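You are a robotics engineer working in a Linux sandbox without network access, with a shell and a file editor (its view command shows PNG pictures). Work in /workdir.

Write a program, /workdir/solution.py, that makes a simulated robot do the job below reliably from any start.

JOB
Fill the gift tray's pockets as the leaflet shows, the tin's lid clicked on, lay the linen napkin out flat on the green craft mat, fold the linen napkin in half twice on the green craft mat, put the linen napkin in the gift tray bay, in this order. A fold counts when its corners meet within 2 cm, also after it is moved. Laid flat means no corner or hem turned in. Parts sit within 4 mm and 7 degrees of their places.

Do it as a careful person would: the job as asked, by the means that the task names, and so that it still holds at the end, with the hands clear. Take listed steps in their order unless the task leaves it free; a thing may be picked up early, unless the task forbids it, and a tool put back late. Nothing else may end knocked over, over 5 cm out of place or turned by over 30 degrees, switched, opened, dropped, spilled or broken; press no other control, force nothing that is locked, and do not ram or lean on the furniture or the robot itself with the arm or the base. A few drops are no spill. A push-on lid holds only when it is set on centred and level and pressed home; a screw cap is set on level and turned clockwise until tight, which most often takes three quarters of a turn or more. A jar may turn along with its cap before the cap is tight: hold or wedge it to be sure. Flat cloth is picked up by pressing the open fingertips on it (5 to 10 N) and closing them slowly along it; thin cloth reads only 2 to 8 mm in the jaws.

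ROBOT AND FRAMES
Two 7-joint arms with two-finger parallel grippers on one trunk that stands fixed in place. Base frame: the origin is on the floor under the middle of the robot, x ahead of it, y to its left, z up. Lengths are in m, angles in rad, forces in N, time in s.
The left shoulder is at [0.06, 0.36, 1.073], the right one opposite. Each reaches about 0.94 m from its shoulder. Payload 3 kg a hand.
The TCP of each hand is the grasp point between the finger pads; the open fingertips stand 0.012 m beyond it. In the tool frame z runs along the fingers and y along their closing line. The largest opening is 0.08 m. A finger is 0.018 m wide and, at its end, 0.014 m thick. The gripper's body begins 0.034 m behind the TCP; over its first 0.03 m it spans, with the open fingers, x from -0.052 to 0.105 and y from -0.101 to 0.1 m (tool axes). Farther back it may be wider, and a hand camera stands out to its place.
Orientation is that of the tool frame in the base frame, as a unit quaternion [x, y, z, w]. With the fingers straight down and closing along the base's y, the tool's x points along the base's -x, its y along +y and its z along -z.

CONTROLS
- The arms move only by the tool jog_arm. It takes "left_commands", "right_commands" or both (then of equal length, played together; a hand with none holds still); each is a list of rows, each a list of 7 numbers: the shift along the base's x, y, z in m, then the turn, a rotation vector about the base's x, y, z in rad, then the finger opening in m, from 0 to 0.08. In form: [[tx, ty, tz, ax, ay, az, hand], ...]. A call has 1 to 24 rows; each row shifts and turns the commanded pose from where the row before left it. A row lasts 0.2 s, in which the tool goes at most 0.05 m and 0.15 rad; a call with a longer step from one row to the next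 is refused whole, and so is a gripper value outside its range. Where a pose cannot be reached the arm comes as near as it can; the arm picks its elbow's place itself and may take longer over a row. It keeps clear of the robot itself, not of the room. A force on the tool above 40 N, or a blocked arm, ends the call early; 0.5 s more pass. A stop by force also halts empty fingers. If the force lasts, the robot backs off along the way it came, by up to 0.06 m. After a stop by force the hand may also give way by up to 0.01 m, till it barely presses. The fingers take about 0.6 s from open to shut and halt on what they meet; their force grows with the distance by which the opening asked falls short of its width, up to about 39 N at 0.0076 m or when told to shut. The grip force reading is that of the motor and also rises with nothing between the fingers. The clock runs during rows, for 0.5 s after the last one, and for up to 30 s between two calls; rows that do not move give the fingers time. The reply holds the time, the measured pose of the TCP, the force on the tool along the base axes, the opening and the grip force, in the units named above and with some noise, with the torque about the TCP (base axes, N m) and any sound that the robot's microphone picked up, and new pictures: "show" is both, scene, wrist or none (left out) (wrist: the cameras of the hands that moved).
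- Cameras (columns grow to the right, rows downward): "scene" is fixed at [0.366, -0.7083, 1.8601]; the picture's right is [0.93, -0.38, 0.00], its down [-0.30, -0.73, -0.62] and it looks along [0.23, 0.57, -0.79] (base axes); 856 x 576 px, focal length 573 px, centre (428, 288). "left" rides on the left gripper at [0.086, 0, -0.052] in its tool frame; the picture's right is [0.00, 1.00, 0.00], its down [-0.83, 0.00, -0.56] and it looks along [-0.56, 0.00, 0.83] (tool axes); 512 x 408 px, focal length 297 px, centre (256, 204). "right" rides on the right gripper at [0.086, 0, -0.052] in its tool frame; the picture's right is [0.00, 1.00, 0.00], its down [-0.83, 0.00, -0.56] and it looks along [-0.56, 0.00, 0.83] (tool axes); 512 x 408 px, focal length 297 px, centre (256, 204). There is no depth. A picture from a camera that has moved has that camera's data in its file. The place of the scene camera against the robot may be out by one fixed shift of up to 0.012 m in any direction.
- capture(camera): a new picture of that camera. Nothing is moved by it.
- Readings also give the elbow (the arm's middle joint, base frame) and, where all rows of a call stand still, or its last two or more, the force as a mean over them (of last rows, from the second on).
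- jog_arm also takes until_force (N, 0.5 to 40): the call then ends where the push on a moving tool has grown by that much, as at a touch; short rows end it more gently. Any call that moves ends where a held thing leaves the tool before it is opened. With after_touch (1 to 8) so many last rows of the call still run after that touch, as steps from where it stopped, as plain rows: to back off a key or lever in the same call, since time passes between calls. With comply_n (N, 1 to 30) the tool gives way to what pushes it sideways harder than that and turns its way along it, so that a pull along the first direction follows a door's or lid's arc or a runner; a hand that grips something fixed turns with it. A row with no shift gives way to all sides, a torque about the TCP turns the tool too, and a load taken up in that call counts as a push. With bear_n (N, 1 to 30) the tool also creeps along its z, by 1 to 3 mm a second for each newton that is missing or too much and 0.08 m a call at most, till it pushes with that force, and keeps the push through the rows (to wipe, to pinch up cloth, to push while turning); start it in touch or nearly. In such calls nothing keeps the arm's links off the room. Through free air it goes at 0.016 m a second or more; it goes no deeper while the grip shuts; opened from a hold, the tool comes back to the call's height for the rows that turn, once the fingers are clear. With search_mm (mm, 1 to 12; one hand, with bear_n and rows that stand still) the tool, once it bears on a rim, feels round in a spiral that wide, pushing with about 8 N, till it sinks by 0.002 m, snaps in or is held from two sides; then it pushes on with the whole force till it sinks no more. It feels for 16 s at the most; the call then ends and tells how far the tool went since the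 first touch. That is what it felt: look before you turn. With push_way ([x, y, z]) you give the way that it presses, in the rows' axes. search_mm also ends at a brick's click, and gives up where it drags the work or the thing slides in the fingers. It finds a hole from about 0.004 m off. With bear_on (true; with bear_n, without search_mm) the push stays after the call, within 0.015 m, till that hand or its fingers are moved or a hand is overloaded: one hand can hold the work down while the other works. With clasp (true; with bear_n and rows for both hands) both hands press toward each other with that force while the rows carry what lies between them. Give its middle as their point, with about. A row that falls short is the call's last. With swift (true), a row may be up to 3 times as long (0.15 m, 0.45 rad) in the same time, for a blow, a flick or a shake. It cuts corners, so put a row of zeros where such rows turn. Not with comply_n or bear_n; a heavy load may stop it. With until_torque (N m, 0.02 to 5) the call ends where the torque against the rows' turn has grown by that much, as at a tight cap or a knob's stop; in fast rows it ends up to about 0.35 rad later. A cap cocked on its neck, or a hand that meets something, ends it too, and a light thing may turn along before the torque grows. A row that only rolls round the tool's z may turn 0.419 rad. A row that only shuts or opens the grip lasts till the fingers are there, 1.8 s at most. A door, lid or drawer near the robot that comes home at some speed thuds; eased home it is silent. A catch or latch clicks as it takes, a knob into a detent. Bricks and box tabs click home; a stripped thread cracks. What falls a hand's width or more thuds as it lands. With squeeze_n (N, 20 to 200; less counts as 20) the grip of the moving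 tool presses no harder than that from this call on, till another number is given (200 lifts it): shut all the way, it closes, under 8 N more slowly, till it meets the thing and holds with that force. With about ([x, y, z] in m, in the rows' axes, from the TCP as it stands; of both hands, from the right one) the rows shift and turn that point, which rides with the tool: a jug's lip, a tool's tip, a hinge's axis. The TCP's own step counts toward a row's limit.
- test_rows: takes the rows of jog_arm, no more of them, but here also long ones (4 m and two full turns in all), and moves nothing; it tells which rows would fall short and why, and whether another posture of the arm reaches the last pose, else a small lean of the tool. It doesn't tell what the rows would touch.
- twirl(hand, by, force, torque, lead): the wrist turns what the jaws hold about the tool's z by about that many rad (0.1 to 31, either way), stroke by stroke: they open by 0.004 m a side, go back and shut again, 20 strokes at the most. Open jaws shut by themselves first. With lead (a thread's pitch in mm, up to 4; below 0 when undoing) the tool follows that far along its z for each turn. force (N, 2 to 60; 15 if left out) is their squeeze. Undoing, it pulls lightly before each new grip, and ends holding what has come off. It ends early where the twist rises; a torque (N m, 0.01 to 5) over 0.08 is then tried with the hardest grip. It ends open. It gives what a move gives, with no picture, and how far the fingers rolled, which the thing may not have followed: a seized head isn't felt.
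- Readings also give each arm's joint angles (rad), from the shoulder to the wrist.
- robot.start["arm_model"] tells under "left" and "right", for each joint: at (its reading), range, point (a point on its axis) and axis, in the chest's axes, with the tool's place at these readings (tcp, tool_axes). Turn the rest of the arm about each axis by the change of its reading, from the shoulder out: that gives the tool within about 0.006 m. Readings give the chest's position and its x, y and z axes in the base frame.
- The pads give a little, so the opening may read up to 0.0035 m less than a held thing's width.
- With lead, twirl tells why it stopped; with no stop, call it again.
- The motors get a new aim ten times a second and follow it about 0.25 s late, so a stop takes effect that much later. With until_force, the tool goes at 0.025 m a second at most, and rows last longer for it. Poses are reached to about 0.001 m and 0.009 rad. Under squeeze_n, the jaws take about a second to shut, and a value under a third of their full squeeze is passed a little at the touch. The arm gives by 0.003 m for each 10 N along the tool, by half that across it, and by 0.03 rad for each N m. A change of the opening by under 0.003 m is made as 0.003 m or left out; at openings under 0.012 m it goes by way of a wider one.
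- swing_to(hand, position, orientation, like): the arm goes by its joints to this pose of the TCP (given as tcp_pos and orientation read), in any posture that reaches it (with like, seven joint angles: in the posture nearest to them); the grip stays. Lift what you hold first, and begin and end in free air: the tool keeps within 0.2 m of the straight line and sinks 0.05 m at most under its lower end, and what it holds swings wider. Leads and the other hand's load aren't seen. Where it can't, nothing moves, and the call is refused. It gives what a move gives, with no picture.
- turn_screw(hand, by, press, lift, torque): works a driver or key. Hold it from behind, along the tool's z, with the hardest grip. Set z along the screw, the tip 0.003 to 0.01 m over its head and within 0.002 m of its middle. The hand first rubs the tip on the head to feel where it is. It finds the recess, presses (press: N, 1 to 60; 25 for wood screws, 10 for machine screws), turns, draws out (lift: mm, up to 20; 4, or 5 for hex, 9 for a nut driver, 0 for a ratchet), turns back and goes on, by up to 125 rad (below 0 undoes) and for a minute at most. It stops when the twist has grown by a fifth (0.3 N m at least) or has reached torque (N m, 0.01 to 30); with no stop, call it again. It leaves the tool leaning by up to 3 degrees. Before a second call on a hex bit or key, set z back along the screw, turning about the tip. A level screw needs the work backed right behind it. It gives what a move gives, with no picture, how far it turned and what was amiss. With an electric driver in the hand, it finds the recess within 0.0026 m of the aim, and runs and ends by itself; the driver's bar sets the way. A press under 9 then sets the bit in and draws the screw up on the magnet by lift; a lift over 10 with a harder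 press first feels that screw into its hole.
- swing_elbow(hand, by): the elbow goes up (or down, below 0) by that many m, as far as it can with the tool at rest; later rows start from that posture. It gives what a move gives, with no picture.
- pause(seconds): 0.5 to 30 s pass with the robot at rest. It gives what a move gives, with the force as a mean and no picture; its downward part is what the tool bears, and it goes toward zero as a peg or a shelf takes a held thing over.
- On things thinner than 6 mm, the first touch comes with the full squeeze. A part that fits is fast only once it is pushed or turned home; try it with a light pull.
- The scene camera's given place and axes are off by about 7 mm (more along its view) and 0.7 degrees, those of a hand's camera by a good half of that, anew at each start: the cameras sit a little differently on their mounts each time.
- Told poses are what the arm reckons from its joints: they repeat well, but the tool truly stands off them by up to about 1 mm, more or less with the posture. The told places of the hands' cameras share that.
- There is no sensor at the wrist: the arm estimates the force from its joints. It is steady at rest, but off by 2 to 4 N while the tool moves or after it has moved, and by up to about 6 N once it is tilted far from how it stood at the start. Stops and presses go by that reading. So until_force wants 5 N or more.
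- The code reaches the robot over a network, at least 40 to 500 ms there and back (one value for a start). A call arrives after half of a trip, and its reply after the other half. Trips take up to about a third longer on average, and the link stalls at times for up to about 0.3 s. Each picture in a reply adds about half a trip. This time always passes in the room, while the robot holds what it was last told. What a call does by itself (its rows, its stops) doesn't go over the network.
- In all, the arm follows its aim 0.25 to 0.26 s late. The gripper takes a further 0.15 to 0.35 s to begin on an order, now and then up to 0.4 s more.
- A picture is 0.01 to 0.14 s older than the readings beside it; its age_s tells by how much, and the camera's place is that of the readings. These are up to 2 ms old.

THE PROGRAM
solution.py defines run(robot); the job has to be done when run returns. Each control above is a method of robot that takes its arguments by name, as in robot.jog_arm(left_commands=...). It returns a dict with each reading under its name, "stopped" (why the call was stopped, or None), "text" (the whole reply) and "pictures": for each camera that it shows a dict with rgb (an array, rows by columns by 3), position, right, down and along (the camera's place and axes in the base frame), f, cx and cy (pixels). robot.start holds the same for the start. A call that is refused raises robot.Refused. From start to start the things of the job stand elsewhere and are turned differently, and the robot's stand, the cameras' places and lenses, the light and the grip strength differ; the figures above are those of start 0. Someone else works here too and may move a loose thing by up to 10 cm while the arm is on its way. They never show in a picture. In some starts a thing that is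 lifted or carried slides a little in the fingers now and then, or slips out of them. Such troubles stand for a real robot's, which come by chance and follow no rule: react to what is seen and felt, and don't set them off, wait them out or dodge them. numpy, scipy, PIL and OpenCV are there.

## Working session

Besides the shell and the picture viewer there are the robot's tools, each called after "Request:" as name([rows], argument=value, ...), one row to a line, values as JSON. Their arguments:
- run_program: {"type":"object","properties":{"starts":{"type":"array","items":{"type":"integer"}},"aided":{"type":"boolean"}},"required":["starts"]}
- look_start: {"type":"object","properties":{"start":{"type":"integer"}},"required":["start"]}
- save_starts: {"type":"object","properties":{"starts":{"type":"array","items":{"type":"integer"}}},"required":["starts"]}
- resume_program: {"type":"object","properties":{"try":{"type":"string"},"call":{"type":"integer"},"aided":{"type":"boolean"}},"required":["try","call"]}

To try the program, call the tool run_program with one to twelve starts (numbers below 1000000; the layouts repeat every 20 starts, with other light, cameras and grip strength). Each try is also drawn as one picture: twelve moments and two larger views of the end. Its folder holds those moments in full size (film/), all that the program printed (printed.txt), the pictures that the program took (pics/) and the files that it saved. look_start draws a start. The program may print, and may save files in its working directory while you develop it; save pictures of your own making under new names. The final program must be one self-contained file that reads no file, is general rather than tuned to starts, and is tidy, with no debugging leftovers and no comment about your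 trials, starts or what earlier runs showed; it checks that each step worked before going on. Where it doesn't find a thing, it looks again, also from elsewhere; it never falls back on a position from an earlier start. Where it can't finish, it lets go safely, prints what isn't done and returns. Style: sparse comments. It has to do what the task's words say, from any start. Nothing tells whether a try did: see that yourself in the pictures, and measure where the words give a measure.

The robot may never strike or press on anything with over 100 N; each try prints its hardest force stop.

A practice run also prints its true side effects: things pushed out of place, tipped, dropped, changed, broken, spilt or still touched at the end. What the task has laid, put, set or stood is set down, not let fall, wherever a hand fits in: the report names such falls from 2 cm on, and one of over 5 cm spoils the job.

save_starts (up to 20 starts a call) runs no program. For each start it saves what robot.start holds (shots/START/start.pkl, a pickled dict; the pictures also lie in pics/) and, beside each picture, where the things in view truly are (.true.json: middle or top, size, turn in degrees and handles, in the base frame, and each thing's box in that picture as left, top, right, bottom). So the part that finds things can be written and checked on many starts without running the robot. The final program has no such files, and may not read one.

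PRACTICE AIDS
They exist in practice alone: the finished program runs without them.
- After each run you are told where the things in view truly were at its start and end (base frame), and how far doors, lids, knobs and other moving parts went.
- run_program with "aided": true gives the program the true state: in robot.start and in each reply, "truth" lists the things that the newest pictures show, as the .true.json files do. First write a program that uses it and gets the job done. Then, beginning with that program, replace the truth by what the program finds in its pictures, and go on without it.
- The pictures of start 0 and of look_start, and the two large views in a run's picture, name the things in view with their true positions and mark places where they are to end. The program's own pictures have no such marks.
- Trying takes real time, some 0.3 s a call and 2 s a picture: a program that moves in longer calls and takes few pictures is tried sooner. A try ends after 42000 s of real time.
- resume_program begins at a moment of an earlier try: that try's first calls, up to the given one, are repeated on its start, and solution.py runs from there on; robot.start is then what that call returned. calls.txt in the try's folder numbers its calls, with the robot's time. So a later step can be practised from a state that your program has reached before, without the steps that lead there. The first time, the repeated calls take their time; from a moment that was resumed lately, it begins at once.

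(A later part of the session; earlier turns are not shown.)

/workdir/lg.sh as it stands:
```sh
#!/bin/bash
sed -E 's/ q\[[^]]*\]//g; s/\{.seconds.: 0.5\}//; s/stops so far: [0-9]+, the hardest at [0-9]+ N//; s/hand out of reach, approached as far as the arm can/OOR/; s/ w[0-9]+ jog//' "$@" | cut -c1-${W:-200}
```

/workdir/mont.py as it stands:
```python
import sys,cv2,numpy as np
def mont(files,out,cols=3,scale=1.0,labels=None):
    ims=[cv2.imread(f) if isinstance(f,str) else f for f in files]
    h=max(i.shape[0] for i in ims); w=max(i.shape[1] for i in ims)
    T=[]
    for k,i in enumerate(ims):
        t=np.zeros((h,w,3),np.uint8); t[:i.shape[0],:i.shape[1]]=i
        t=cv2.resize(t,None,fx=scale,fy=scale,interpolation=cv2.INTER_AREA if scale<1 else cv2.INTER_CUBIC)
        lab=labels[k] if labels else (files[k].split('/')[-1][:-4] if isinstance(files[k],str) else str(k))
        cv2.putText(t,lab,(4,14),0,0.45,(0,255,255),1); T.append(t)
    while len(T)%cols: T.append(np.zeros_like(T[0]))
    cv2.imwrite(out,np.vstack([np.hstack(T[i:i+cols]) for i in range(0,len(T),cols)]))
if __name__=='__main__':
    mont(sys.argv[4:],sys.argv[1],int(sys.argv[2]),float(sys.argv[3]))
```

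```bash
cd /workdir; ls runs | sed 's/_start.*//' | uniq -c | tr '\n' ' '; echo; cat src/x3.py src/x4.py src/x5.py src/x6.py src/x7.py | cut -c1-220
```

```text
      1 002       2 003      12 004      12 005       1 006       1 007       1 008      12 009      12 010       1 011      12 012       1 013       1 014       1 015       1 016       1 017       1 018       1 019       1 020       1 021       1 022      12 023       1 024       1 025       1 026       1 027       1 028       1 029       1 030       1 031       6 032       4 033      12 034      12 035      12 036 

MAT = 0.742
deg = np.radians
def redness(rgb):
    f = np.log(cv2.GaussianBlur(rgb.astype(np.float32), (0, 0), 0.8) + 4)
    return f[..., 0] - f[..., 1], f[..., 1] - f[..., 2]
def tipdir(view, tip, r=0.045):
    ch = Chart(tip, r, 0.001); a, b = redness(view.rgb)
    m = (ch.draw(view, a, MAT + 0.002) > 0.33) & (norm(ch.xy - tip[:2], axis=-1) < r)
    if m.sum() < 50: return None
    d = (ch.xy[m] - tip[:2]).mean(0); log('tipdir', np.degrees(bearing(d)), 'angle', m.sum() * 1e-6 / (np.pi * r * r) * 360)
    return unit(d)
def best_yaw(rig, hand, xy, yaw, period=np.pi):
    c = [yaw + k * period for k in range(-4, 5)]
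    return min(c, key=lambda y: abs(y - radial(hand, xy)) + 10 * (wrist_room(hand, xy, y) < 0.3))
def pinch_pose(hand, xy, yaw, floor):
    for lean in sorted(np.arange(-24, 25, 2), key=abs):
        l = deg(lean); z = floor + TIPS * np.cos(l) + 0.007 * abs(np.sin(l))
        p = at(xy - heading(yaw) * 0.008 * np.sin(l), z)
        if 0.25 < stretch(hand, p, upright(yaw, l)) < 0.70: return p, l
    return at(xy, floor + TIPS), 0.0
def close(rig, hands, g, n=4):
    rows = [[0, 0, 0.0002 * (-1) ** i, 0, 0, 0, max(0.013, g * (1 - (i + 1) / (n + 1)))] for i in range(n)] + [[0, 0, 0.0002 * (-1) ** i, 0, 0, 0, 0] for i in range(4)]
    for h in hands: rig.grip[h] = 0.0
    if rig.play({h: rows for h in hands}): rig.travel({**{h: () for h in hands}, 'rows': 2})
def pinch(rig, hand, xy, yaw, g, floor=MAT, press=0.001, above=0.06):
    p, lean = pinch_pose(hand, xy, yaw, floor)
    rig.travel(*rig.route(hand, p + UP * above, yaw, lean, g), {hand: (p + UP * 0.012,)}, {hand: (p - UP * press,), 'pace': 0.007})
    close(rig, [hand], g)
def overview(rig, xy, h=0.45, hand='left'):
    yaw = np.clip(radial(hand, xy), -0.5, 0.5) if hand == 'left' else radial(hand, xy)
    lean = deg(-20); cam = at(xy - heading(yaw) * h * 0.17, MAT + h)
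    rig.travel(*rig.route(hand, viewpoint(cam, yaw, lean), yaw, lean, OPEN)); return rig.look(hand)
def hold(hand, p, yaw, grip=None):
    return (np.asarray(p), reaching(hand, p, yaw), grip)
def chain(rig, k, V):
    m = np.array(TRUTH['green craft mat']['top'])[:2]; nap = np.array(TRUTH['linen napkin']['centre'])[:2]
    tag('S1')
    P = nap + V['P']
    C = np.array([max(m[0] - 0.19, 0.40), m[1] - 0.22]); C[0] = min(C[0], 0.50)
    out = heading(max(radial('right', C), deg(55)))
    rig.travel(*rig.route('right', at(C - out * 0.3, 0.98), radial('right', C), deg(30)))
    pinch(rig, 'left', P, 0.0, V['gP'], BENCH, above=0.09)
    top = at(C + out * 0.02, MAT + 0.52)
    rig.travel({'left': hold('left', at(P + [-0.02, 0.03], 1.1), 0)}, {'left': hold('left', top, 0)}, {'rows': 3})
    rig.look('right'); rig.look('left')
    c = own(); iC = c[:, 2].argmin(); h = rig.pos('left')[2] - c[iC, 2]; log('h', h, 'iC', iC)
    tag('S2')
    p0 = at(C - out * 0.02, MAT + h + 0.01); p1 = p0 + at(out * 0.22, -0.19)
    rig.travel({'left': hold('left', p0, 0)}, {'left': hold('left', p1, 0), 'pace': 0.035})
    yaw = radial('right', C)
    rig.travel(*rig.route('right', at(C - out * 0.02, 0.90), yaw, deg(5)))
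    v = rig.look('right'); tip = own()[iC]; d = tipdir(v, tip)
    d = out if d is None else d
    yR = best_yaw(rig, 'right', tip, bearing(d)); fR = wrap(yR - bearing(d))
    pinch(rig, 'right', tip[:2] + d * V['in'], yR, V['g']); rig.look('right')
    tag('S3')
    span = h - 0.04
    yr = min(m[1] - 0.27, 0.17); xs = min(m[0] + 0.13, 0.70)
    R0 = at([xs, yr], 1.08); L0 = R0 + [0, span, 0]
    yd = deg(45) + fR
    rig.travel({'right': (rig.pos('right') + UP * 0.08,), 'left': (rig.pos('left') + UP * 0.04,)},
               {'right': hold('right', R0, yd), 'left': hold('left', L0, 0)}, {'rows': 2})
    rig.look('right'); c = own(); iD = c[:, 2].argmin(); h2 = 1.08 - c[iD, 2]; log('h2', h2, 'iD', iD)
    tag('S4')
    sh = np.array([-0.30, 0, -0.27])
    rig.travel({'right': hold('right', R0 + sh, yd), 'left': hold('left', L0 + sh, 0), 'pace': 0.035})
    rig.go('left', grip=0.04); rig.go('left', rig.pos('left') + [0.0, 0.05, 0.1])
    v = overview(rig, np.array([xs - 0.1, yr + span / 2 + 0.06]), 0.36)
    tip = own()[iD]; d = tipdir(v, tip)
    d = heading(np.pi) if d is None else d
    want = deg(-45)
    yL = min([bearing(d) + j * np.pi for j in range(-3, 4)], key=lambda y: abs(y - radial('left', tip)) + 10 * (wrist_room('left', tip, y) < 0.3))
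    fL = wrap(yL - bearing(d))
    pinch(rig, 'left', tip[:2] + d * V['in'], yL, V['g']); rig.look('left')
    tag('S5')
    W = 0.33 - 2 * V['in'] * 0.707 - 0.004
    xn = np.clip(0.66 - 0.3, m[0] - 0.24, m[0] - 0.1); yr = m[1] - 0.26
    yl = want + fL if abs(fL) < 1 else -np.pi + want
    log('flips', fR, fL, yl)
    R0 = at([xn + 0.33, yr], MAT + 0.35); L0 = R0 + [0, W, 0]
    mid = (rig.pos('left') + rig.pos('right')) / 2
    rig.travel({'right': (rig.pos('right') + UP * 0.1,), 'left': (rig.pos('left') + UP * 0.15,)})
    y0 = rig.yaw('left'); n = 3
    pl, pr = rig.pos('left'), rig.pos('right')
    rig.travel(*[{'right': hold('right', pr + t * (R0 - pr), yd), 'left': hold('left', pl + t * (L0 - [0, 0.02, 0] - pl), y0 + t * (yl - y0))} for t in np.arange(1, n + 1) / n],
               {'left': hold('left', L0, yl), 'pace': 0.01}, {'rows': 3})
    rig.look('left'); rig.look('right')
    tag('S6')
    R1 = at([xn, yr], MAT + 0.018); L1 = R1 + [0, W, 0]
    rig.travel(*[{'right': hold('right', R0 + t * (R1 - R0), yd), 'left': hold('left', L0 + t * (L1 - L0), yl), 'pace': 0.035} for t in (0.33, 0.66, 1)])
    rig.look('left')
    rig.travel({'left': (None, None, 0.045), 'right': (None, None, 0.045), 'rows': 3}, {'left': (L1 + [0, 0, 0.08],), 'right': (R1 + [0, 0, 0.08],)})
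    rig.travel(*rig.route('right', [0.38, -0.2, 0.97], 0.3))
    tag('flat'); overview(rig, np.array([xn + 0.15, yr + 0.15]))
    print('corners', own().tolist(), TRUTH['linen napkin']['lies_open'])
VAR = {
 5: dict(P=[-0.05, 0.07], gP=0.06), 12: dict(P=[0, 0], gP=0.06), 7: dict(P=[-0.03, 0.04], gP=0.05), 6: dict(P=[0.0, 0.07], gP=0.05),
 1: dict(P=[-0.075, 0.065], gP=0.04), 2: dict(P=[-0.01, 0.09], gP=0.04), 19: dict(P=[0.02, 0.04], gP=0.06), 9: dict(P=[-0.05, 0.07], gP=0.05),
 14: dict(P=[-0.02, 0.09], gP=0.05), 4: dict(P=[-0.04, 0.05], gP=0.04), 11: dict(P=[-0.05, 0.07], gP=0.06), 16: dict(P=[0.0, 0.07], gP=0.06)}
def run(robot):
    rig = Rig(robot); k = which(robot)
    V = dict(VAR[k]); V['in'] = 0.02 if k % 2 else 0.027; V['g'] = 0.03 if k % 2 else 0.04
    try: chain(rig, k, V)
    except Exception: log(traceback.format_exc()); print(traceback.format_exc()[-300:])

MAT = 0.742
deg = np.radians
def overview(rig, xy, h=0.42, hand='left'):
    yaw = np.clip(radial(hand, xy), -0.5, 0.5) if hand == 'left' else radial(hand, xy)
    lean = deg(-20); cam = at(xy - heading(yaw) * h * 0.17, MAT + h)
    rig.travel(*rig.route(hand, viewpoint(cam, yaw, lean), yaw, lean, OPEN)); return rig.look(hand)
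def trial(rig, hand, xy, yaw, g, press, style, name):
    tag(name)
    p = at(xy, MAT + TIPS)
    rig.travel(*rig.route(hand, p + UP * 0.04, yaw, 0.0, g), {hand: (p + UP * 0.012,)}, {hand: (p - UP * press,), 'pace': 0.007})
    rig.look(hand)
    w = lambda i: 0.0006 * (-1) ** i
    if style == 'fast': rows = [[0, 0, 0, 0, 0, 0.02, 0]]
    if style == 'steps': rows = [[0, 0, 0, 0, 0, 0.02 * (-1) ** i, o] for i, o in enumerate(list(np.arange(g - 0.004, 0.012, -0.004)) + [0])]
    rig.grip[hand] = 0.0
    rig.play({hand: rows})
    for i in range(4): rig.call('pause', seconds=0.5)
    rig.go(hand, p + UP * 0.035, upright(yaw), pace=0.012); rig.look(hand)
    rig.go(hand, p - UP * press, pace=0.012)
    rig.go(hand, grip=g + 0.01)
    rig.go(hand, p + UP * 0.05); rig.look(hand)
def run(robot):
    rig = Rig(robot)
    try:
        trial(rig, 'left', [0.608, 0.17], 0.0, 0.04, 0.001, 'fast', 'a')
        trial(rig, 'left', [0.608, 0.17], 0.0, 0.04, 0.001, 'steps', 'b')
        trial(rig, 'left', [0.606, 0.112], 0.0, 0.04, 0.001, 'steps', 'c')
        trial(rig, 'left', [0.606, 0.112], 0.0, 0.04, -0.0005, 'steps', 'd')
        trial(rig, 'left', [0.52, 0.15], 0.0, 0.03, 0.001, 'steps', 'e')
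        tag('o'); overview(rig, np.array([0.49, 0.21]))
        trial(rig, 'left', [0.55, 0.305], -np.pi / 2, 0.04, 0.000, 'steps', 'f')
        tag('o'); overview(rig, np.array([0.49, 0.21]))
    except Exception: log(traceback.format_exc()); print(traceback.format_exc()[-300:])

MAT = 0.742
deg = np.radians
def ok(rig, poses):
    rows = {}
    for h, (p, r) in poses.items():
        p0, r0 = rig.aim[h]; rv = (r * r0.inv()).as_rotvec(); side = np.array([0, 0.08 if h == 'left' else -0.08, 0.05])
        rows[h + '_commands'] = [list(np.r_[p + side - p0, rv, 0.04]), list(np.r_[-side, 0, 0, 0, 0.04])]
    r = rig.robot.test_rows(**rows)
    return r['text']
def run(robot):
    rig = Rig(robot)
    rig.travel(*rig.route('right', [0.55, 0.0, 0.9], deg(30), 0.0)); rig.travel(*rig.route('left', [0.55, 0.42, 0.9], 0.0, 0.0))
    first = True
    for yl, yr, tilt in [(0, 0, 0), (0, 0, 10), (20, 20, 0), (-20, -20, 0), (35, 35, 0), (-30, 30, 0), (-45, 45, 0), (-90, 90, 0), (-90, 90, 15), (-90, 90, 30), (90, -90, 0), (90, -90, 15), (90, -90, 30), (90, 90, 0), (9
        lo, hi = 0.06, 0.34
        for i in range(6):
            d = (lo + hi) / 2
            t = ok(rig, {'left': (np.array([0.55, 0.1 + d, 0.76]), Rot.from_euler('x', -deg(tilt)) * upright(deg(yl))), 'right': (np.array([0.55, 0.1, 0.76]), Rot.from_euler('x', deg(tilt)) * upright(deg(yr)))})
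            if first: log(d, t[:400])
            bad = 'short' in t and ('meet' in t or 'end' in t or 'beyond' in t)
            if bad: lo = d; why = t
            else: hi = d
        first = False
        log(yl, yr, tilt, round(hi, 3), why[:230].replace('\n', ' '))
def run(robot):
    rig = Rig(robot)
    try:
        rig.look('left')
        tag('r1'); relay(rig, *edge(np.array([1, 0])), 0.31, 0.69, 0.25, 0.25); survey(rig, 'o1')
        tag('r2'); relay(rig, *edge(np.array([-1, 0])), 0.72, 0.345, 0.25, 0.25); survey(rig, 'o2')
    except Exception: log(traceback.format_exc()); print(traceback.format_exc()[-300:])
V = {}
VAR = {}
for i, k in enumerate([5, 12, 7, 6, 1, 2, 19, 9, 14, 4, 11, 0]):
    VAR[k] = dict(twist=[90, 135, 45][i % 3], shake=(i // 3) % 2, long=[0.29, 0.36][i // 6], inset=[0.03, 0.05][i % 2], hover=[0, 0.008][i % 2], lean2=[0, 30][(i // 2) % 2], g2=[0.08, 0.05][(i // 4) % 2])
def status(name):
    n = TRUTH['linen napkin']; print(name, n['lies_open'], end='; ')
def quad(nap, shape):
    box = enclosing(shape.points); out = []
    for sx, sy in ((-1, -1), (-1, 1), (1, 1), (1, -1)):
        q = box.world(box.half * [sx, sy]); c = min(shape.corners, key=lambda c: norm(c.tip - q), default=None)
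        out.append(c.tip if c is not None and norm(c.tip - q) < 0.03 else q)
    return box, np.array(out)
def fold1(nap, shape):
    rig = nap.rig; box, q = quad(nap, shape)
    nap.take_near_edge(shape)
    start = rig.pos('right')[:2]; v = unit(q[2] - q[3]); u = -across(v); yaw = bearing(u)
    end = (q[2] + q[3]) / 2 - v * HELD_EDGE / 2 - u * 0.004; yaws = {h: yaw for h in HANDS}
    nap.move(*(nap.bar(start + t * (end - start), TOUCH + z, yaw, HELD_EDGE, yaws) for t, z in ((0.15, 0.09), (0.4, 0.145), (0.6, 0.14), (0.85, 0.075), (0.97, 0.025))), pace=0.03)
    rig.look('left'); rig.look('right')
    poses = {}
    for h, xy in (('right', end), ('left', end + v * HELD_EDGE)):
        s = stance(h, xy, yaw, MAT + 0.002 + V['hover']); p = at(xy, TOUCH + 0.008 + V['hover'])
        poses[h] = s if s else (p, reaching(h, p, yaw))
    nap.set_down(poses)
    out = {h: at(v, 0) * side * 0.018 for h, side in zip(HANDS, (1, -1))}
    rig.travel({h: (poses[h][0] + out[h], None, BITE + 0.008) for h in HANDS} | {"rows": 5})
    rig.travel({h: (poses[h][0] + out[h] + UP * 0.06,) for h in HANDS})
    rig.look('left'); rig.look('right')
def fold2(nap, shape):
    rig = nap.rig; box, q = quad(nap, shape)
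    a, b = (q[1] + q[2]) / 2, (q[0] + q[3]) / 2; u = unit(b - a); yaw = easy_yaw('left', a, bearing(u), 2 * np.pi)
    nap.pinch(Pinch('left', a + u * 0.012, yaw, V['g2']))
    rig.look('left')
    lean = -np.radians(V['lean2']); L = norm(b - a)
    nap.move(*({'left': (at(a + u * L * t, TOUCH + z), upright(yaw, lean * min(1, t * 1.5)))} for t, z in ((0.15, 0.09), (0.4, 0.145), (0.6, 0.14), (0.85, 0.075), (0.97, 0.03))), pace=0.03)
    rig.look('left')
    nap.set_down({'left': (at(b - u * 0.004, TOUCH + 0.005 + V['hover']), upright(yaw, lean))})
    rig.travel({'left': (None, None, OPEN), 'rows': 5}, {'left': (rig.pos('left') + UP * 0.06,)}); rig.look('left')
def gaps():
    c = own(); print(sorted(np.round([norm(c[i] - c[j]) for i in range(4) for j in range(i)], 3).tolist()), end='; ')
def run(robot):
    rig = Rig(robot); V.update(VAR[which(robot)]); log(V)
    nap = Napkin(rig)
    try:
        rig.travel(*rig.route('right', [0.40, -0.3, 1.0], 0.3, 0.0))
        view = nap.find_mat([View(robot.start['pictures']['left'])])
        log('true mat', TRUTH['green craft mat']['top'])
        shape = nap.survey(nap.mat.world([0.09, -0.41]), 0.4)
        nap.gather(shape); nap.park(); tag('o4')
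        shape = nap.survey(nap.spot(0.18, 0.17)); status('rough')
        tag('S5'); nap.lay(shape); nap.park(); tag('o5')
        shape = nap.survey(nap.spot(0.17, 0.17)); status('fine')
        if TRUTH['linen napkin']['lies_open'] < 0.85: return
        tag('F1'); fold1(nap, shape); nap.park(); tag('o6'); shape = nap.survey(nap.spot(0.25, 0.17), 0.36); status('f1'); gaps()
        tag('F2'); fold2(nap, shape); tag('o7'); shape = nap.survey(nap.spot(0.25, 0.08), 0.3); status('f2'); gaps()
    except Trouble as e: log('TROUBLE', e); print(TAG[0], str(e)[:60])
    except Exception: log(traceback.format_exc()); print(traceback.format_exc()[-300:])
```

```bash
cd /workdir; for s in 9 6 8 4; do echo "== $s"; sed -n '/## F2/,/## o2$/p' runs/036_start$s/log.txt | W=230 ./lg.sh | grep -v "^outline" | tail -n 16; done
```

```text
== 9
## F2
112 t225.2  R [0.5193, 0.1095, 0.7975] F[-0.4, 0.8, -0.1] g0.0699 0.1N
113 t228.2  L [0.5231, 0.2397, 0.796] F[1.7, -0.4, 0.3] g0.0698 0.1N
114 t229.2  L [0.5229, 0.2395, 0.7721] F[2.0, 0.1, -0.4] g0.0698 0.1N R [0.5192, 0.1095, 0.7735] F[-0.3, -0.2, -1.0] g0.0699 0.2N
115 t233.2 {'squeeze_n': 200} L [0.524, 0.2397, 0.7584] F[1.4, -1.1, 5.7] g0.0038 10.1N R [0.5199, 0.1092, 0.7583] F[-1.1, 1.6, 5.5] g0.0042 7.8N
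116 pic right [[0.659, 0.256, 0.744], [0.658, 0.252, 0.743], [0.393, 0.26, 0.743], [0.393, 0.264, 0.747]] 0.41 0.777
117 pic left [[0.659, 0.256, 0.744], [0.658, 0.252, 0.743], [0.393, 0.26, 0.743], [0.393, 0.264, 0.747]] 0.41 0.777
118 t235.5  L [0.5237, 0.2398, 0.7831] F[0.6, -1.4, -1.0] g0.0036 10.4N R [0.5195, 0.1083, 0.7824] F[-0.5, -0.3, -0.7] g0.004 8.3N
119 t238.5  L [0.6372, 0.2383, 0.9165] F[-0.4, 0.1, -0.2] g0.0036 10.6N R [0.6374, 0.106, 0.9162] F[-0.6, 0.4, -0.5] g0.004 8.8N
120 pic left [[0.651, 0.263, 0.771], [0.631, 0.255, 0.767], [0.63, 0.255, 0.767], [0.627, 0.26, 0.769]] 0.06 0.935
121 t242.0  L [0.4556, 0.2372, 0.7641] F[0.5, 0.1, 1.5] g0.0038 10.4N R [0.4551, 0.1059, 0.7639] F[1.2, 1.6, 0.7] g0.004 8.6N
122 pic left [[0.591, 0.258, 0.744], [0.588, 0.255, 0.743], [0.585, 0.256, 0.743], [0.578, 0.26, 0.743]] 0.21 0.782
123 t244.0  L [0.4433, 0.237, 0.7662] F[1.4, -0.5, -0.4] g0.0298 0.1N R [0.4429, 0.1063, 0.7659] F[0.7, 0.6, -0.3] g0.03 0.2N
124 t246.7  L [0.4046, 0.237, 0.8663] F[0.8, -0.8, 0.5] g0.0298 0.0N R [0.4042, 0.1056, 0.8658] F[-0.5, 1.1, -0.4] g0.03 0.0N
125 t250.1  R [0.4013, -0.4506, 1.0208] F[-0.2, 0.8, 0.3] g0.03 0.0N
## o2
== 6
## F2
123 t218.4  R [0.5184, 0.1089, 0.796] F[-0.4, 0.4, 1.6] g0.0603 0.0N
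124 t221.2  L [0.5223, 0.2375, 0.7972] F[0.4, 1.2, 0.0] g0.06 0.1N
125 t222.8  L [0.5217, 0.2377, 0.7722] F[0.1, 0.0, 0.1] g0.06 0.0N R [0.5186, 0.1091, 0.7724] F[1.7, 0.2, 2.1] g0.0603 0.1N
126 t226.4 {'squeeze_n': 200} L [0.5231, 0.2387, 0.7587] F[2.0, -0.3, 4.2] g0.003 26.9N R [0.5173, 0.1093, 0.7586] F[-0.6, -0.6, 7.3] g0.003 11.4N
127 pic right [[0.672, 0.249, 0.745], [0.395, 0.268, 0.743], [0.381, 0.26, 0.743], [0.668, 0.246, 0.743]] 0.44 0.768
128 pic left [[0.672, 0.249, 0.745], [0.395, 0.268, 0.743], [0.381, 0.26, 0.743], [0.668, 0.246, 0.743]] 0.44 0.768
129 t228.0  L [0.5237, 0.2384, 0.7839] F[0.8, 0.6, -1.1] g0.003 26.6N R [0.5165, 0.1088, 0.7834] F[0.1, 1.3, 2.0] g0.003 11.3N
130 t230.8  L [0.6372, 0.2362, 0.9217] F[-0.3, 0.3, -1.6] g0.003 26.8N R [0.6371, 0.1069, 0.9217] F[0.2, 0.1, 2.3] g0.003 11.6N
131 pic left [[0.653, 0.256, 0.762], [0.618, 0.267, 0.779], [0.634, 0.254, 0.755], [0.648, 0.253, 0.758]] 0.07 0.93
132 t233.8  L [0.4507, 0.2371, 0.764] F[1.1, -0.1, 0.3] g0.003 27.1N R [0.4498, 0.107, 0.7642] F[1.0, 0.9, 3.4] g0.0032 11.8N
133 pic left [[0.599, 0.26, 0.746], [0.572, 0.249, 0.743], [0.595, 0.258, 0.743], [0.597, 0.257, 0.744]] 0.24 0.772
134 t235.4  L [0.4386, 0.2373, 0.7661] F[1.2, 0.4, -0.9] g0.0299 0.0N R [0.4379, 0.107, 0.7661] F[-0.5, 0.6, 3.9] g0.0304 0.2N
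135 t237.9  L [0.3983, 0.2368, 0.8664] F[0.2, 1.0, -0.8] g0.0299 0.1N R [0.3979, 0.1068, 0.8661] F[1.3, 0.1, 2.2] g0.0304 0.0N
136 t241.2  R [0.4007, -0.4502, 1.0202] F[0.5, 1.4, 1.6] g0.0304 0.1N
## o2
== 8
## F2
271 t440.9  R [0.6032, 0.1155, 0.7966] F[0.0, 1.3, -1.1] g0.0698 0.1N
272 t444.0  L [0.6083, 0.2449, 0.7965] F[-0.7, -0.8, -0.7] g0.0698 0.0N
273 t445.7  L [0.6084, 0.2446, 0.7726] F[-0.4, -1.0, -1.2] g0.0698 0.0N R [0.6028, 0.1162, 0.7732] F[0.5, 0.8, -1.4] g0.0698 0.0N
274 t449.6 {'squeeze_n': 200} L [0.6089, 0.2445, 0.7587] F[0.9, -0.5, 2.9] g0.0086 20.4N R [0.6045, 0.1146, 0.7577] F[-0.7, -0.1, 2.7] g0.0035 10.6N
275 pic right [[0.757, 0.247, 0.75], [0.476, 0.264, 0.743], [0.471, 0.257, 0.743], [0.751, 0.241, 0.747]] 0.43 0.774
276 pic left [[0.757, 0.247, 0.75], [0.476, 0.264, 0.743], [0.471, 0.257, 0.743], [0.751, 0.241, 0.747]] 0.43 0.774
277 t452.1  L [0.6091, 0.2439, 0.7837] F[-1.4, -2.1, -1.2] g0.0027 42.5N R [0.6042, 0.114, 0.7823] F[0.8, 1.6, -1.4] g0.0035 10.8N
278 t455.0  L [0.7127, 0.2399, 0.9167] F[-0.3, -1.0, -2.0] g0.0027 41.3N R [0.7123, 0.1091, 0.9156] F[-0.5, 1.3, -0.3] g0.0035 11.0N
279 pic left [[0.731, 0.24, 0.751], [0.703, 0.257, 0.769], [0.706, 0.234, 0.749], [0.723, 0.228, 0.751]] 0.05 0.933
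280 t458.2  L [0.5301, 0.2395, 0.7645] F[-1.7, -0.5, 1.1] g0.0027 42.1N R [0.5299, 0.1104, 0.7644] F[0.4, 1.3, -1.0] g0.0035 11.0N
281 pic left [[0.679, 0.247, 0.752], [0.644, 0.266, 0.744], [0.669, 0.248, 0.743], [0.675, 0.241, 0.749]] 0.24 0.781
282 t460.1  L [0.5175, 0.2404, 0.7656] F[-0.1, -1.4, -0.6] g0.03 0.0N R [0.5183, 0.1107, 0.7668] F[0.2, 0.7, -0.3] g0.0304 0.1N
283 t462.5  L [0.4787, 0.2393, 0.8658] F[-0.3, 0.3, -1.7] g0.03 0.0N R [0.4792, 0.1092, 0.8661] F[-1.0, 1.7, -1.0] g0.0304 0.1N
284 t466.1  R [0.4007, -0.4504, 1.02] F[0.1, 1.1, -0.8] g0.0304 0.1N
## o2
== 4
## F2
139 t235.8  R [0.5465, 0.0594, 0.7965] F[0.7, 0.5, 1.3] g0.0504 0.0N
140 t238.6  L [0.5557, 0.1908, 0.795] F[2.5, -0.4, -1.8] g0.05 0.1N
141 t239.4  L [0.556, 0.1905, 0.7708] F[2.0, -0.4, -1.8] g0.05 0.0N R [0.547, 0.0598, 0.7728] F[1.1, 0.0, 0.9] g0.0504 0.1N
142 t242.5 {'squeeze_n': 200} L [0.556, 0.1901, 0.7583] F[1.3, 1.1, 2.0] g0.0024 2.6N R [0.5474, 0.0596, 0.7585] F[1.5, -1.5, 4.5] g0.0032 22.7N
143 pic right [[0.707, 0.201, 0.743], [0.712, 0.187, 0.743], [0.397, 0.208, 0.743], [0.414, 0.217, 0.747]] 0.46 0.764
144 pic left [[0.707, 0.201, 0.743], [0.712, 0.187, 0.743], [0.397, 0.208, 0.743], [0.414, 0.216, 0.747]] 0.46 0.764
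145 t244.0  L [0.5558, 0.19, 0.784] F[1.2, 0.6, -2.4] g0.0024 2.6N R [0.5472, 0.0584, 0.7835] F[0.1, -0.1, 0.3] g0.0032 23.2N
146 t246.8  L [0.6589, 0.1901, 0.9271] F[0.5, -0.2, -2.3] g0.0024 3.3N R [0.6585, 0.0573, 0.9264] F[-0.2, 1.0, 0.7] g0.0032 22.6N
147 pic left [[0.664, 0.208, 0.76], [0.672, 0.167, 0.743], [0.635, 0.159, 0.743], [0.639, 0.204, 0.764]] 0.06 0.929
148 t249.7  L [0.4661, 0.1904, 0.7641] F[2.8, -0.2, 0.1] g0.0024 3.2N R [0.4662, 0.0578, 0.7644] F[-0.3, 0.5, 2.4] g0.0032 22.5N
149 pic left [[0.619, 0.208, 0.743], [0.646, 0.156, 0.743], [0.613, 0.159, 0.743], [0.606, 0.202, 0.743]] 0.26 0.767
150 t251.2  L [0.4536, 0.1893, 0.7659] F[1.7, -0.1, -0.2] g0.0304 0.1N R [0.4539, 0.0586, 0.7665] F[0.4, 0.2, 1.1] g0.0304 0.0N
151 t252.9  L [0.4138, 0.1896, 0.866] F[2.3, -1.4, -1.3] g0.0304 0.0N R [0.4138, 0.0578, 0.8664] F[0.7, -0.9, 0.9] g0.0304 0.0N
152 t256.4  R [0.3992, -0.5011, 1.0203] F[1.1, -0.3, 0.8] g0.0304 0.0N
## o2
```

```bash
cd /workdir; for s in 9 6 ; do echo "== $s"; sed -n '/## F1/,/## o1b$/p' runs/036_start$s/log.txt | W=230 ./lg.sh | grep -v "^outline" ; sed -n '/## T$/,$p' runs/036_start$s/log.txt | W=200 ./lg.sh; done; cat src/x21.py | cut -c1-200
```

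```text
== 9
## F1
91 t182.0  R [0.5146, 0.0872, 0.7928] F[-0.8, 0.5, 0.9] g0.0601 0.0N
92 t184.9  L [0.5183, 0.3893, 0.7938] F[-0.5, -1.0, 0.3] g0.0601 0.1N
93 t185.9  L [0.5181, 0.3889, 0.7699] F[0.1, -0.4, -0.7] g0.0601 0.1N R [0.5153, 0.088, 0.7698] F[0.1, 0.2, 1.2] g0.0601 0.0N
94 t189.7 {'squeeze_n': 200} L [0.519, 0.3887, 0.7556] F[0.4, -0.2, 4.2] g0.0023 9.7N R [0.5145, 0.0878, 0.7558] F[-0.6, -0.9, 8.1] g0.002 42.1N
95 pic right [[0.659, 0.065, 0.743], [0.368, 0.073, 0.744], [0.375, 0.408, 0.743], [0.665, 0.402, 0.746]] 0.88 0.76
96 pic left [[0.659, 0.065, 0.743], [0.368, 0.073, 0.744], [0.375, 0.408, 0.743], [0.665, 0.402, 0.746]] 0.88 0.76
97 t192.0  L [0.5188, 0.3887, 0.7802] F[-0.8, -0.9, -1.3] g0.0023 9.5N R [0.5137, 0.0873, 0.7806] F[-0.5, 0.7, -0.8] g0.002 41.9N
98 t195.0  L [0.6377, 0.4027, 0.9216] F[-0.8, -0.6, -1.1] g0.0023 9.1N R [0.636, 0.1006, 0.9202] F[-0.8, -0.2, 0.4] g0.002 42.2N
99 pic left [[0.633, 0.084, 0.755], [0.622, 0.088, 0.757], [0.637, 0.42, 0.758], [0.646, 0.419, 0.757]] 0.08 0.925
100 t198.5  L [0.4499, 0.4032, 0.7604] F[0.0, -1.0, -0.8] g0.0023 9.3N R [0.4506, 0.1011, 0.7612] F[0.3, 0.7, 0.5] g0.002 41.4N
101 pic left [[0.601, 0.083, 0.743], [0.596, 0.085, 0.743], [0.596, 0.419, 0.743], [0.602, 0.419, 0.747]] 0.51 0.765
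102 t200.5  L [0.4378, 0.4027, 0.763] F[-0.1, -2.1, -0.7] g0.0303 0.1N R [0.4388, 0.1012, 0.7631] F[0.7, 0.5, 0.8] g0.03 0.0N
103 t202.7  L [0.3982, 0.4025, 0.8629] F[1.6, 0.1, -0.1] g0.0303 0.0N R [0.3982, 0.1009, 0.8634] F[0.6, -0.3, -0.9] g0.03 0.1N
104 t206.1  R [0.4002, -0.4506, 1.0206] F[-0.1, 0.1, 0.3] g0.03 0.1N
## o1
105 t208.9  L [0.5112, 0.2507, 1.0443] F[0.0, -2.1, -0.5] g0.0798 0.0N
106 pic left [[0.599, 0.084, 0.743], [0.594, 0.085, 0.743], [0.593, 0.419, 0.743], [0.599, 0.419, 0.747]] 0.5 0.755
GAPS o1 [   2.75 -167.75   -1.     -2.25 -166.75   -1.     -3.25  167.25   -1.      2.75  167.25    3.  ] 0.755
QUAD o1 [0.3377 0.1671 0.3319 0.168 ] flaws [0.0036 0.0009] area 0.501 [0.5155 0.2515]
## R
107 t211.5  L [0.5155, 0.2524, 0.8031] F[-0.1, -0.8, 0.3] g0.0798 0.1N
108 t212.7  L [0.5158, 0.2523, 0.7692] F[0.7, -0.1, -0.5] g0.0798 0.0N
109 t217.7  L [0.5205, 0.172, 0.813] F[-1.5, -0.6, -0.3] g0.0798 0.0N
## o1b
## T
133 t262.9  L [0.4697, 0.0956, 0.8159] F[0.5, 0.7, -0.3] g0.052 0.0N
134 t264.1  L [0.47, 0.0956, 0.7713] F[-1.0, 0.2, 0.6] g0.052 0.0N
135 t267.7 {'squeeze_n': 200} L [0.4698, 0.1172, 0.7567] F[-0.7, -1.8, 2.4] g0.0021 5.6N
136 pic left [[0.546, 0.266, 0.744], [0.553, 0.257, 0.743], [0.548, 0.258, 0.743], [0.543, 0.262, 0.743]] 0.25 0.763
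137 t269.6  L [0.4689, 0.1161, 0.7825] F[-0.5, -0.6, -0.6] g0.0021 5.1N
T width 0.0021
138 t272.4  L [0.4669, -0.0169, 0.795] F[-0.7, 1.5, 0.4] g0.0021 5.9N
139 pic left [[0.544, 0.125, 0.745], [0.551, 0.122, 0.745], [0.52, 0.215, 0.743], [0.513, 0.217, 0.743]] 0.26 0.797
140 t275.7  L [0.4654, -0.149, 0.7846] F[-1.2, 1.1, 0.4] g0.0021 5.1N
141 pic left [[0.529, 0.001, 0.746], [0.536, 0.0, 0.746], [0.566, 0.088, 0.743], [0.567, 0.079, 0.744]] 0.28 0.786
142 t278.3  L [0.4652, -0.1491, 0.7848] F[-1.2, 1.1, 0.6] g0.04 0.1N
143 t280.1  L [0.4649, -0.1649, 0.8802] F[0.0, -0.2, -0.2] g0.04 0.1N
## o3
144 t281.7  L [0.4832, -0.0999, 0.9639] F[1.8, -2.2, -0.1] g0.08 0.1N
145 pic left [[0.529, 0.001, 0.746], [0.536, 0.0, 0.746], [0.566, 0.088, 0.743], [0.567, 0.079, 0.744]] 0.29 0.782
outline 0.243 [ 0.4882 -0.0488]
GAPS o3 [-20.5  -41.     1.25 -13.5  -42.     1.25  16.5   46.    -1.75  17.5   37.    -0.75] 0.782
QUAD o3 [0.2045 0.1152 0.2166 0.1562] flaws [0.0191 0.0276] area 0.243 [ 0.4829 -0.0552]
bay [ 0.4662 -0.0941]
== 6
## F1
102 t177.2  R [0.5184, 0.0865, 0.7949] F[1.6, 0.3, 2.0] g0.0598 0.0N
103 t180.0  L [0.5174, 0.3894, 0.7926] F[-0.5, 0.2, 0.3] g0.06 0.0N
104 t181.6  L [0.5175, 0.3892, 0.7688] F[-0.5, 0.2, 0.3] g0.06 0.0N R [0.518, 0.0871, 0.7694] F[2.1, 1.4, 1.8] g0.0598 0.1N
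105 t185.2 {'squeeze_n': 200} L [0.5178, 0.3883, 0.7554] F[1.4, -0.2, 4.2] g0.0023 8.0N R [0.519, 0.0883, 0.7559] F[0.6, 0.0, 5.6] g0.0023 11.1N
106 pic right [[0.665, 0.066, 0.743], [0.665, 0.402, 0.743], [0.376, 0.41, 0.743], [0.373, 0.074, 0.743]] 0.88 0.759
107 pic left [[0.665, 0.066, 0.743], [0.665, 0.402, 0.743], [0.376, 0.41, 0.743], [0.373, 0.074, 0.743]] 0.88 0.759
108 t186.8  L [0.5168, 0.3879, 0.7802] F[0.7, -1.4, 0.4] g0.0023 7.6N R [0.5189, 0.0889, 0.781] F[1.1, 2.5, 2.6] g0.0023 10.7N
109 t189.6  L [0.6374, 0.4016, 0.921] F[0.7, -1.9, -0.2] g0.0023 7.6N R [0.6377, 0.1028, 0.9226] F[0.2, 0.5, 0.3] g0.0023 11.1N
110 pic left [[0.653, 0.082, 0.759], [0.643, 0.415, 0.756], [0.624, 0.421, 0.761], [0.643, 0.09, 0.757]] 0.08 0.925
111 t192.6  L [0.4495, 0.4013, 0.761] F[0.3, -2.1, -0.2] g0.0023 7.6N R [0.4496, 0.1025, 0.7602] F[0.7, 1.0, 2.0] g0.0023 10.9N
112 pic left [[0.6, 0.08, 0.744], [0.602, 0.415, 0.743], [0.593, 0.422, 0.743], [0.598, 0.089, 0.743]] 0.49 0.765
113 t194.2  L [0.438, 0.4014, 0.7635] F[0.5, -0.1, 0.5] g0.0304 0.0N R [0.4373, 0.1026, 0.7624] F[1.9, 2.0, 1.8] g0.0301 0.1N
114 t196.6  L [0.3982, 0.4022, 0.8636] F[0.7, -0.8, -1.1] g0.0304 0.0N R [0.3981, 0.1029, 0.8626] F[0.7, 1.3, 1.9] g0.0301 0.1N
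115 t199.8  R [0.4002, -0.4496, 1.0201] F[1.3, 1.9, 2.3] g0.0301 0.2N
## o1
116 t203.2  L [0.5107, 0.2505, 1.0444] F[-0.4, -0.1, 0.5] g0.08 0.0N
117 pic left [[0.599, 0.081, 0.744], [0.599, 0.415, 0.743], [0.591, 0.422, 0.743], [0.597, 0.089, 0.743]] 0.53 0.756
GAPS o1 [   2.5  -170.75    0.75    2.5   163.25   -0.25   -5.5   170.25   -0.25    0.5  -162.75   -0.25] 0.756
QUAD o1 [0.3355 0.1671 0.3383 0.1662] flaws [0.005  0.0068] area 0.500 [0.5161 0.2512]
## R
118 t205.2  L [0.5155, 0.2515, 0.8038] F[-0.1, -0.6, 0.4] g0.08 0.1N
119 t206.3  L [0.5156, 0.2522, 0.7693] F[1.3, -0.4, -0.2] g0.08 0.0N
120 t211.2  L [0.5198, 0.1714, 0.8137] F[0.0, -0.8, -0.4] g0.08 0.0N
## o1b
## T
144 t253.4  L [0.4242, 0.0948, 0.8163] F[-0.2, -0.1, -0.9] g0.052 0.0N
145 t254.4  L [0.4241, 0.095, 0.7714] F[0.9, -0.3, 0.4] g0.052 0.1N
146 t257.8 {'squeeze_n': 200} L [0.4248, 0.1162, 0.7565] F[-0.3, -1.9, 1.5] g0.0028 6.1N
147 pic left [[0.505, 0.243, 0.747], [0.476, 0.236, 0.742], [0.5, 0.245, 0.743], [0.504, 0.239, 0.745]] 0.24 0.772
148 t259.2  L [0.4253, 0.1156, 0.782] F[0.1, 0.8, -1.5] g0.0028 6.0N
T width 0.0028
149 t262.0  L [0.4203, -0.0173, 0.7952] F[1.0, 0.8, -0.3] g0.003 5.9N
150 pic left [[0.502, 0.108, 0.756], [0.452, 0.183, 0.743], [0.471, 0.198, 0.743], [0.496, 0.112, 0.749]] 0.25 0.807
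151 t264.8  L [0.4154, -0.149, 0.784] F[-1.3, 2.0, 0.0] g0.0028 5.6N
152 pic left [[0.499, -0.028, 0.747], [0.392, 0.085, 0.743], [0.411, 0.094, 0.743], [0.487, -0.015, 0.75]] 0.26 0.797
153 t266.9  L [0.4156, -0.1487, 0.7838] F[-1.0, 1.4, -0.6] g0.0398 0.2N
154 t268.5  L [0.4156, -0.1641, 0.8805] F[1.3, -0.3, -0.9] g0.0398 0.0N
## o3
155 t270.2  L [0.4321, -0.0996, 0.9633] F[0.3, -0.4, -0.2] g0.0798 0.1N
156 pic left [[0.499, -0.028, 0.748], [0.392, 0.085, 0.743], [0.412, 0.094, 0.743], [0.487, -0.015, 0.751]] 0.28 0.795
outline 0.263 [ 0.4244 -0.0532]
GAPS o3 [ 51.5  -62.     1.75 -55.5   51.    -3.25 -35.5   60.    -3.25  39.5  -49.     4.75] 0.795
QUAD o3 [0.2386 0.1424 0.2369 0.1283] flaws [0.0402 0.018 ] area 0.263 [ 0.4256 -0.0507]
bay [ 0.4154 -0.0934]
SIGN = {'left': 1, 'right': -1}
OTHER = {'left': 'right', 'right': 'left'}
def aslant(hand, pitch):
    return upright(SIGN[hand] * SQUARE + (hand == 'right') * np.radians(np.clip(-pitch - 10, 0, 40) / 2), -np.radians(90 + pitch))
VAR = {}
for i, k in enumerate([3, 13, 0, 10, 8, 5, 1, 9, 14, 4, 11, 6]):
    VAR[k] = dict(p=['top', 'end'][i % 2], depth=[0.012, 0.018, 0.025][i % 3], sq=[200, 20][(i // 2) % 2])
def top_grab(nap, shape):
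    rig = nap.rig; xy = shape.centre
    yaw = easy_yaw('left', xy, 0.0); st = stance('left', xy, yaw)
    nap.move(*rig.route('left', st[0] + UP * 0.1, yaw, st[2], 0.04))
    for z in (0.045, 0.03, 0.015, 0.004):
        rig.travel({'left': (st[0] + UP * z, None, 0.04), 'pace': 0.015}, {'left': (None, None, 0.0)}, squeeze_n=V['sq'])
        log('top', z, rig.width('left'))
        if nap.holds('left'): print('top', z, rig.width('left'), end=' '); return
        rig.go('left', grip=0.04)
    raise Trouble('no grab')
def ready(nap, hand, S, z):
    rig = nap.rig; s = SIGN[hand]; p = at(S + [0, s * 0.24], z)
    if abs(rig.rot(hand).apply([0, 1, 0])[0]) < 0.8:
        nap.move(*rig.route(hand, at(S + [0, s * 0.36], 1.1), s * 1.3, np.radians(-20), 0.05))
    nap.move({hand: (at(S + [0, s * 0.28], max(z, 1.05)), aslant(hand, -10), 0.05)}, {hand: (p, aslant(hand, 34))})
def take(nap, hand, tip, way, opening=0.05):
    rig = nap.rig; s = SIGN[hand]; goal = tip + way * V['depth']; z = aslant(hand, 34).apply(UP)
    nap.move({hand: (goal - z * 0.06 - UP * 0.01, None, opening)}, pace=0.03); rig.look(hand)
    c = own(); tip = c[np.argmin(norm(c - tip, axis=1))]; goal = tip + way * V['depth']
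    nap.move({hand: (goal,)}, pace=0.015); rig.look(hand)
    rig.travel({hand: (None, None, 0.0)}, squeeze_n=V['sq']); rig.look(hand)
    c = own(); print('w%.4f' % rig.width(hand), 'd%d' % (1000 * norm(c - rig.pos(hand), axis=1).min()), end=' ')
def level(nap, hand, S, z, apart, pitch):
    rig = nap.rig; o = OTHER[hand]; s = SIGN[hand]; a, b = rig.pos(hand), rig.pos(o); mid = (a + b) / 2; r0 = norm(a - b) / 2; st = []
    r1 = rig.rot(o); w = (aslant(o, pitch) * r1.inv()).as_rotvec(); d0 = unit(a - b)
    for t in np.arange(1, 9) / 8:
        d = unit(d0 * np.cos(SQUARE * t) + np.array([0, s, 0]) * np.sin(SQUARE * t)); r = r0 + (apart / 2 - r0) * t; m = mid + (at(S, z) - mid) * t
        st.append({hand: (m + d * r, aslant(hand, 34 + (pitch - 34) * t)), o: (m - d * r, Rot.from_rotvec(w * t) * r1)})
    nap.move(*st, pace=0.03)
def swap(nap, hand, S, top, pitch):
    rig = nap.rig; o = OTHER[hand]
    level(nap, hand, S, 1.33, 0.22, -50); rig.look(hand); rig.look(o)
    nap.move({o: (None, None, 0.05), 'rows': 2}, {o: (at(S + [0, SIGN[o] * 0.24], 1.3),)})
    nap.move({hand: (at(S, top), aslant(hand, pitch))}, pace=0.025)
def hang(nap, hand):
    c = own(); p = nap.rig.pos(hand); print('h', np.int32(np.sort(p[2] - c[:, 2]) * 1000).tolist(), end=' ')
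    return c[np.argmin(c[:, 2])]
@guarded
def run(robot):
    V.update(VAR[which(robot)]); log(V); print(list(V.values())[-3:], end=' '); rig, nap = begin(robot)
    S = np.array([0.48, float(np.clip(nap.mat.centre[1] - 0.2, 0.12, 0.17))])
    tag('o'); shape = nap.survey(nap.mat.world([0.09, -0.41]))
    tag('P')
    if V['p'] == 'top': top_grab(nap, shape)
    else: nap.pinch(nap.loose_end(shape), above=0.08)
    nap.move({'left': (at(rig.pos('left')[:2] + [-0.03, 0.03], 1.15),)}, pace=0.035)
    nap.move(*rig.route('left', at(S, 1.36), SQUARE, np.radians(-35)), pace=0.035)
    tag('A'); ready(nap, 'right', S, 1.03); rig.look('right'); tip = hang(nap, 'left')
    nap.move({'left': (rig.pos('left') + UP * (1.02 - tip[2]),)}, {'rows': 4}, pace=0.02)
    nap.move({'right': (rig.pos('right') + [0.1, 0.04, 0],)}); rig.look('right'); c = own()
    take(nap, 'right', c[np.argmin(c[:, 2])], UP)
    swap(nap, 'right', S, 1.43, -30)
    tag('C'); ready(nap, 'left', S, 1.0); rig.look('left'); tip = hang(nap, 'right')
    nap.move({'left': (rig.pos('left') + [0.1, -0.04, 0],)}); rig.look('left'); c = own()
    take(nap, 'left', c[np.argmin(c[:, 2])], UP)
    swap(nap, 'left', S, 1.36, -90)
    tag('B'); ready(nap, 'right', S, 1.05); rig.look('right'); hang(nap, 'left'); seen = []
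    for yaw in (45, 0, -45, -90, -135, -180):
        nap.move({'left': (None, upright(np.radians(yaw)))}, {'rows': 4}); rig.look('right'); c = own(); log('cone', yaw, (c - rig.pos('left')) * 1000)
    c = own(); order = np.argsort(c[:, 2]); axis = (rig.pos('left')[:2] + c[order[0], :2]) / 2
    i = max(order[1:3], key=lambda i: norm(c[i, :2] - axis)); yaw = -np.pi + wrap(-SQUARE - bearing(c[i, :2] - axis) - np.pi) + np.pi
    yaw = yaw if yaw < np.radians(92) else (np.radians(92) if yaw < np.radians(135) else -np.pi)
    print('r', [int(1000 * norm(c[j, :2] - axis)) for j in order[1:3]], 'yaw%d' % np.degrees(yaw), end=' ')
    nap.move(*rig.route('left', rig.pos('left'), yaw, 0.0), {'rows': 5}); tag('B2'); rig.look('right')
    take(nap, 'right', own()[i], unit([0, 1, 1]), 0.03)
    tag('lay'); nap.move(*rig.route('left', rig.pos('left'), SQUARE, 0.0))
    level(nap, 'right', S + [0, 0.03], 1.2, 0.29, -70); rig.look('left'); rig.look('right')
    hold = Hold(rig, 0.335 - 1.4 * V['depth'], lean=np.radians(-15)); hold.yaws = {'left': 0.0, 'right': np.radians(-150)}
    nap.lay(hold, nap.place.world([0.012, SIDE / 2]), -heading(nap.mat.yaw), SIDE - 0.01); rig.look('left'); rig.look('right')
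    nap.drop(*HANDS); nap.park(); tag('o2'); nap.survey(nap.place.world([0.17, 0.19])); status()
```

```bash
cd /workdir; python3 tools.py '036_start9,036_start6,036_start4' F2 4 0.8; ls runs/036_start9 runs/036_start9/film
```

```text
runs/036_start9:
calls.txt
film
film.png
log.txt
pics
pics.jsonl
printed.txt
solution.py

runs/036_start9/film:
00_0s.png
01_20s.png
02_42s.png
03_66s.png
04_88s.png
05_105s.png
06_121s.png
07_144s.png
08_176s.png
09_209s.png
10_247s.png
11_282s.png
```

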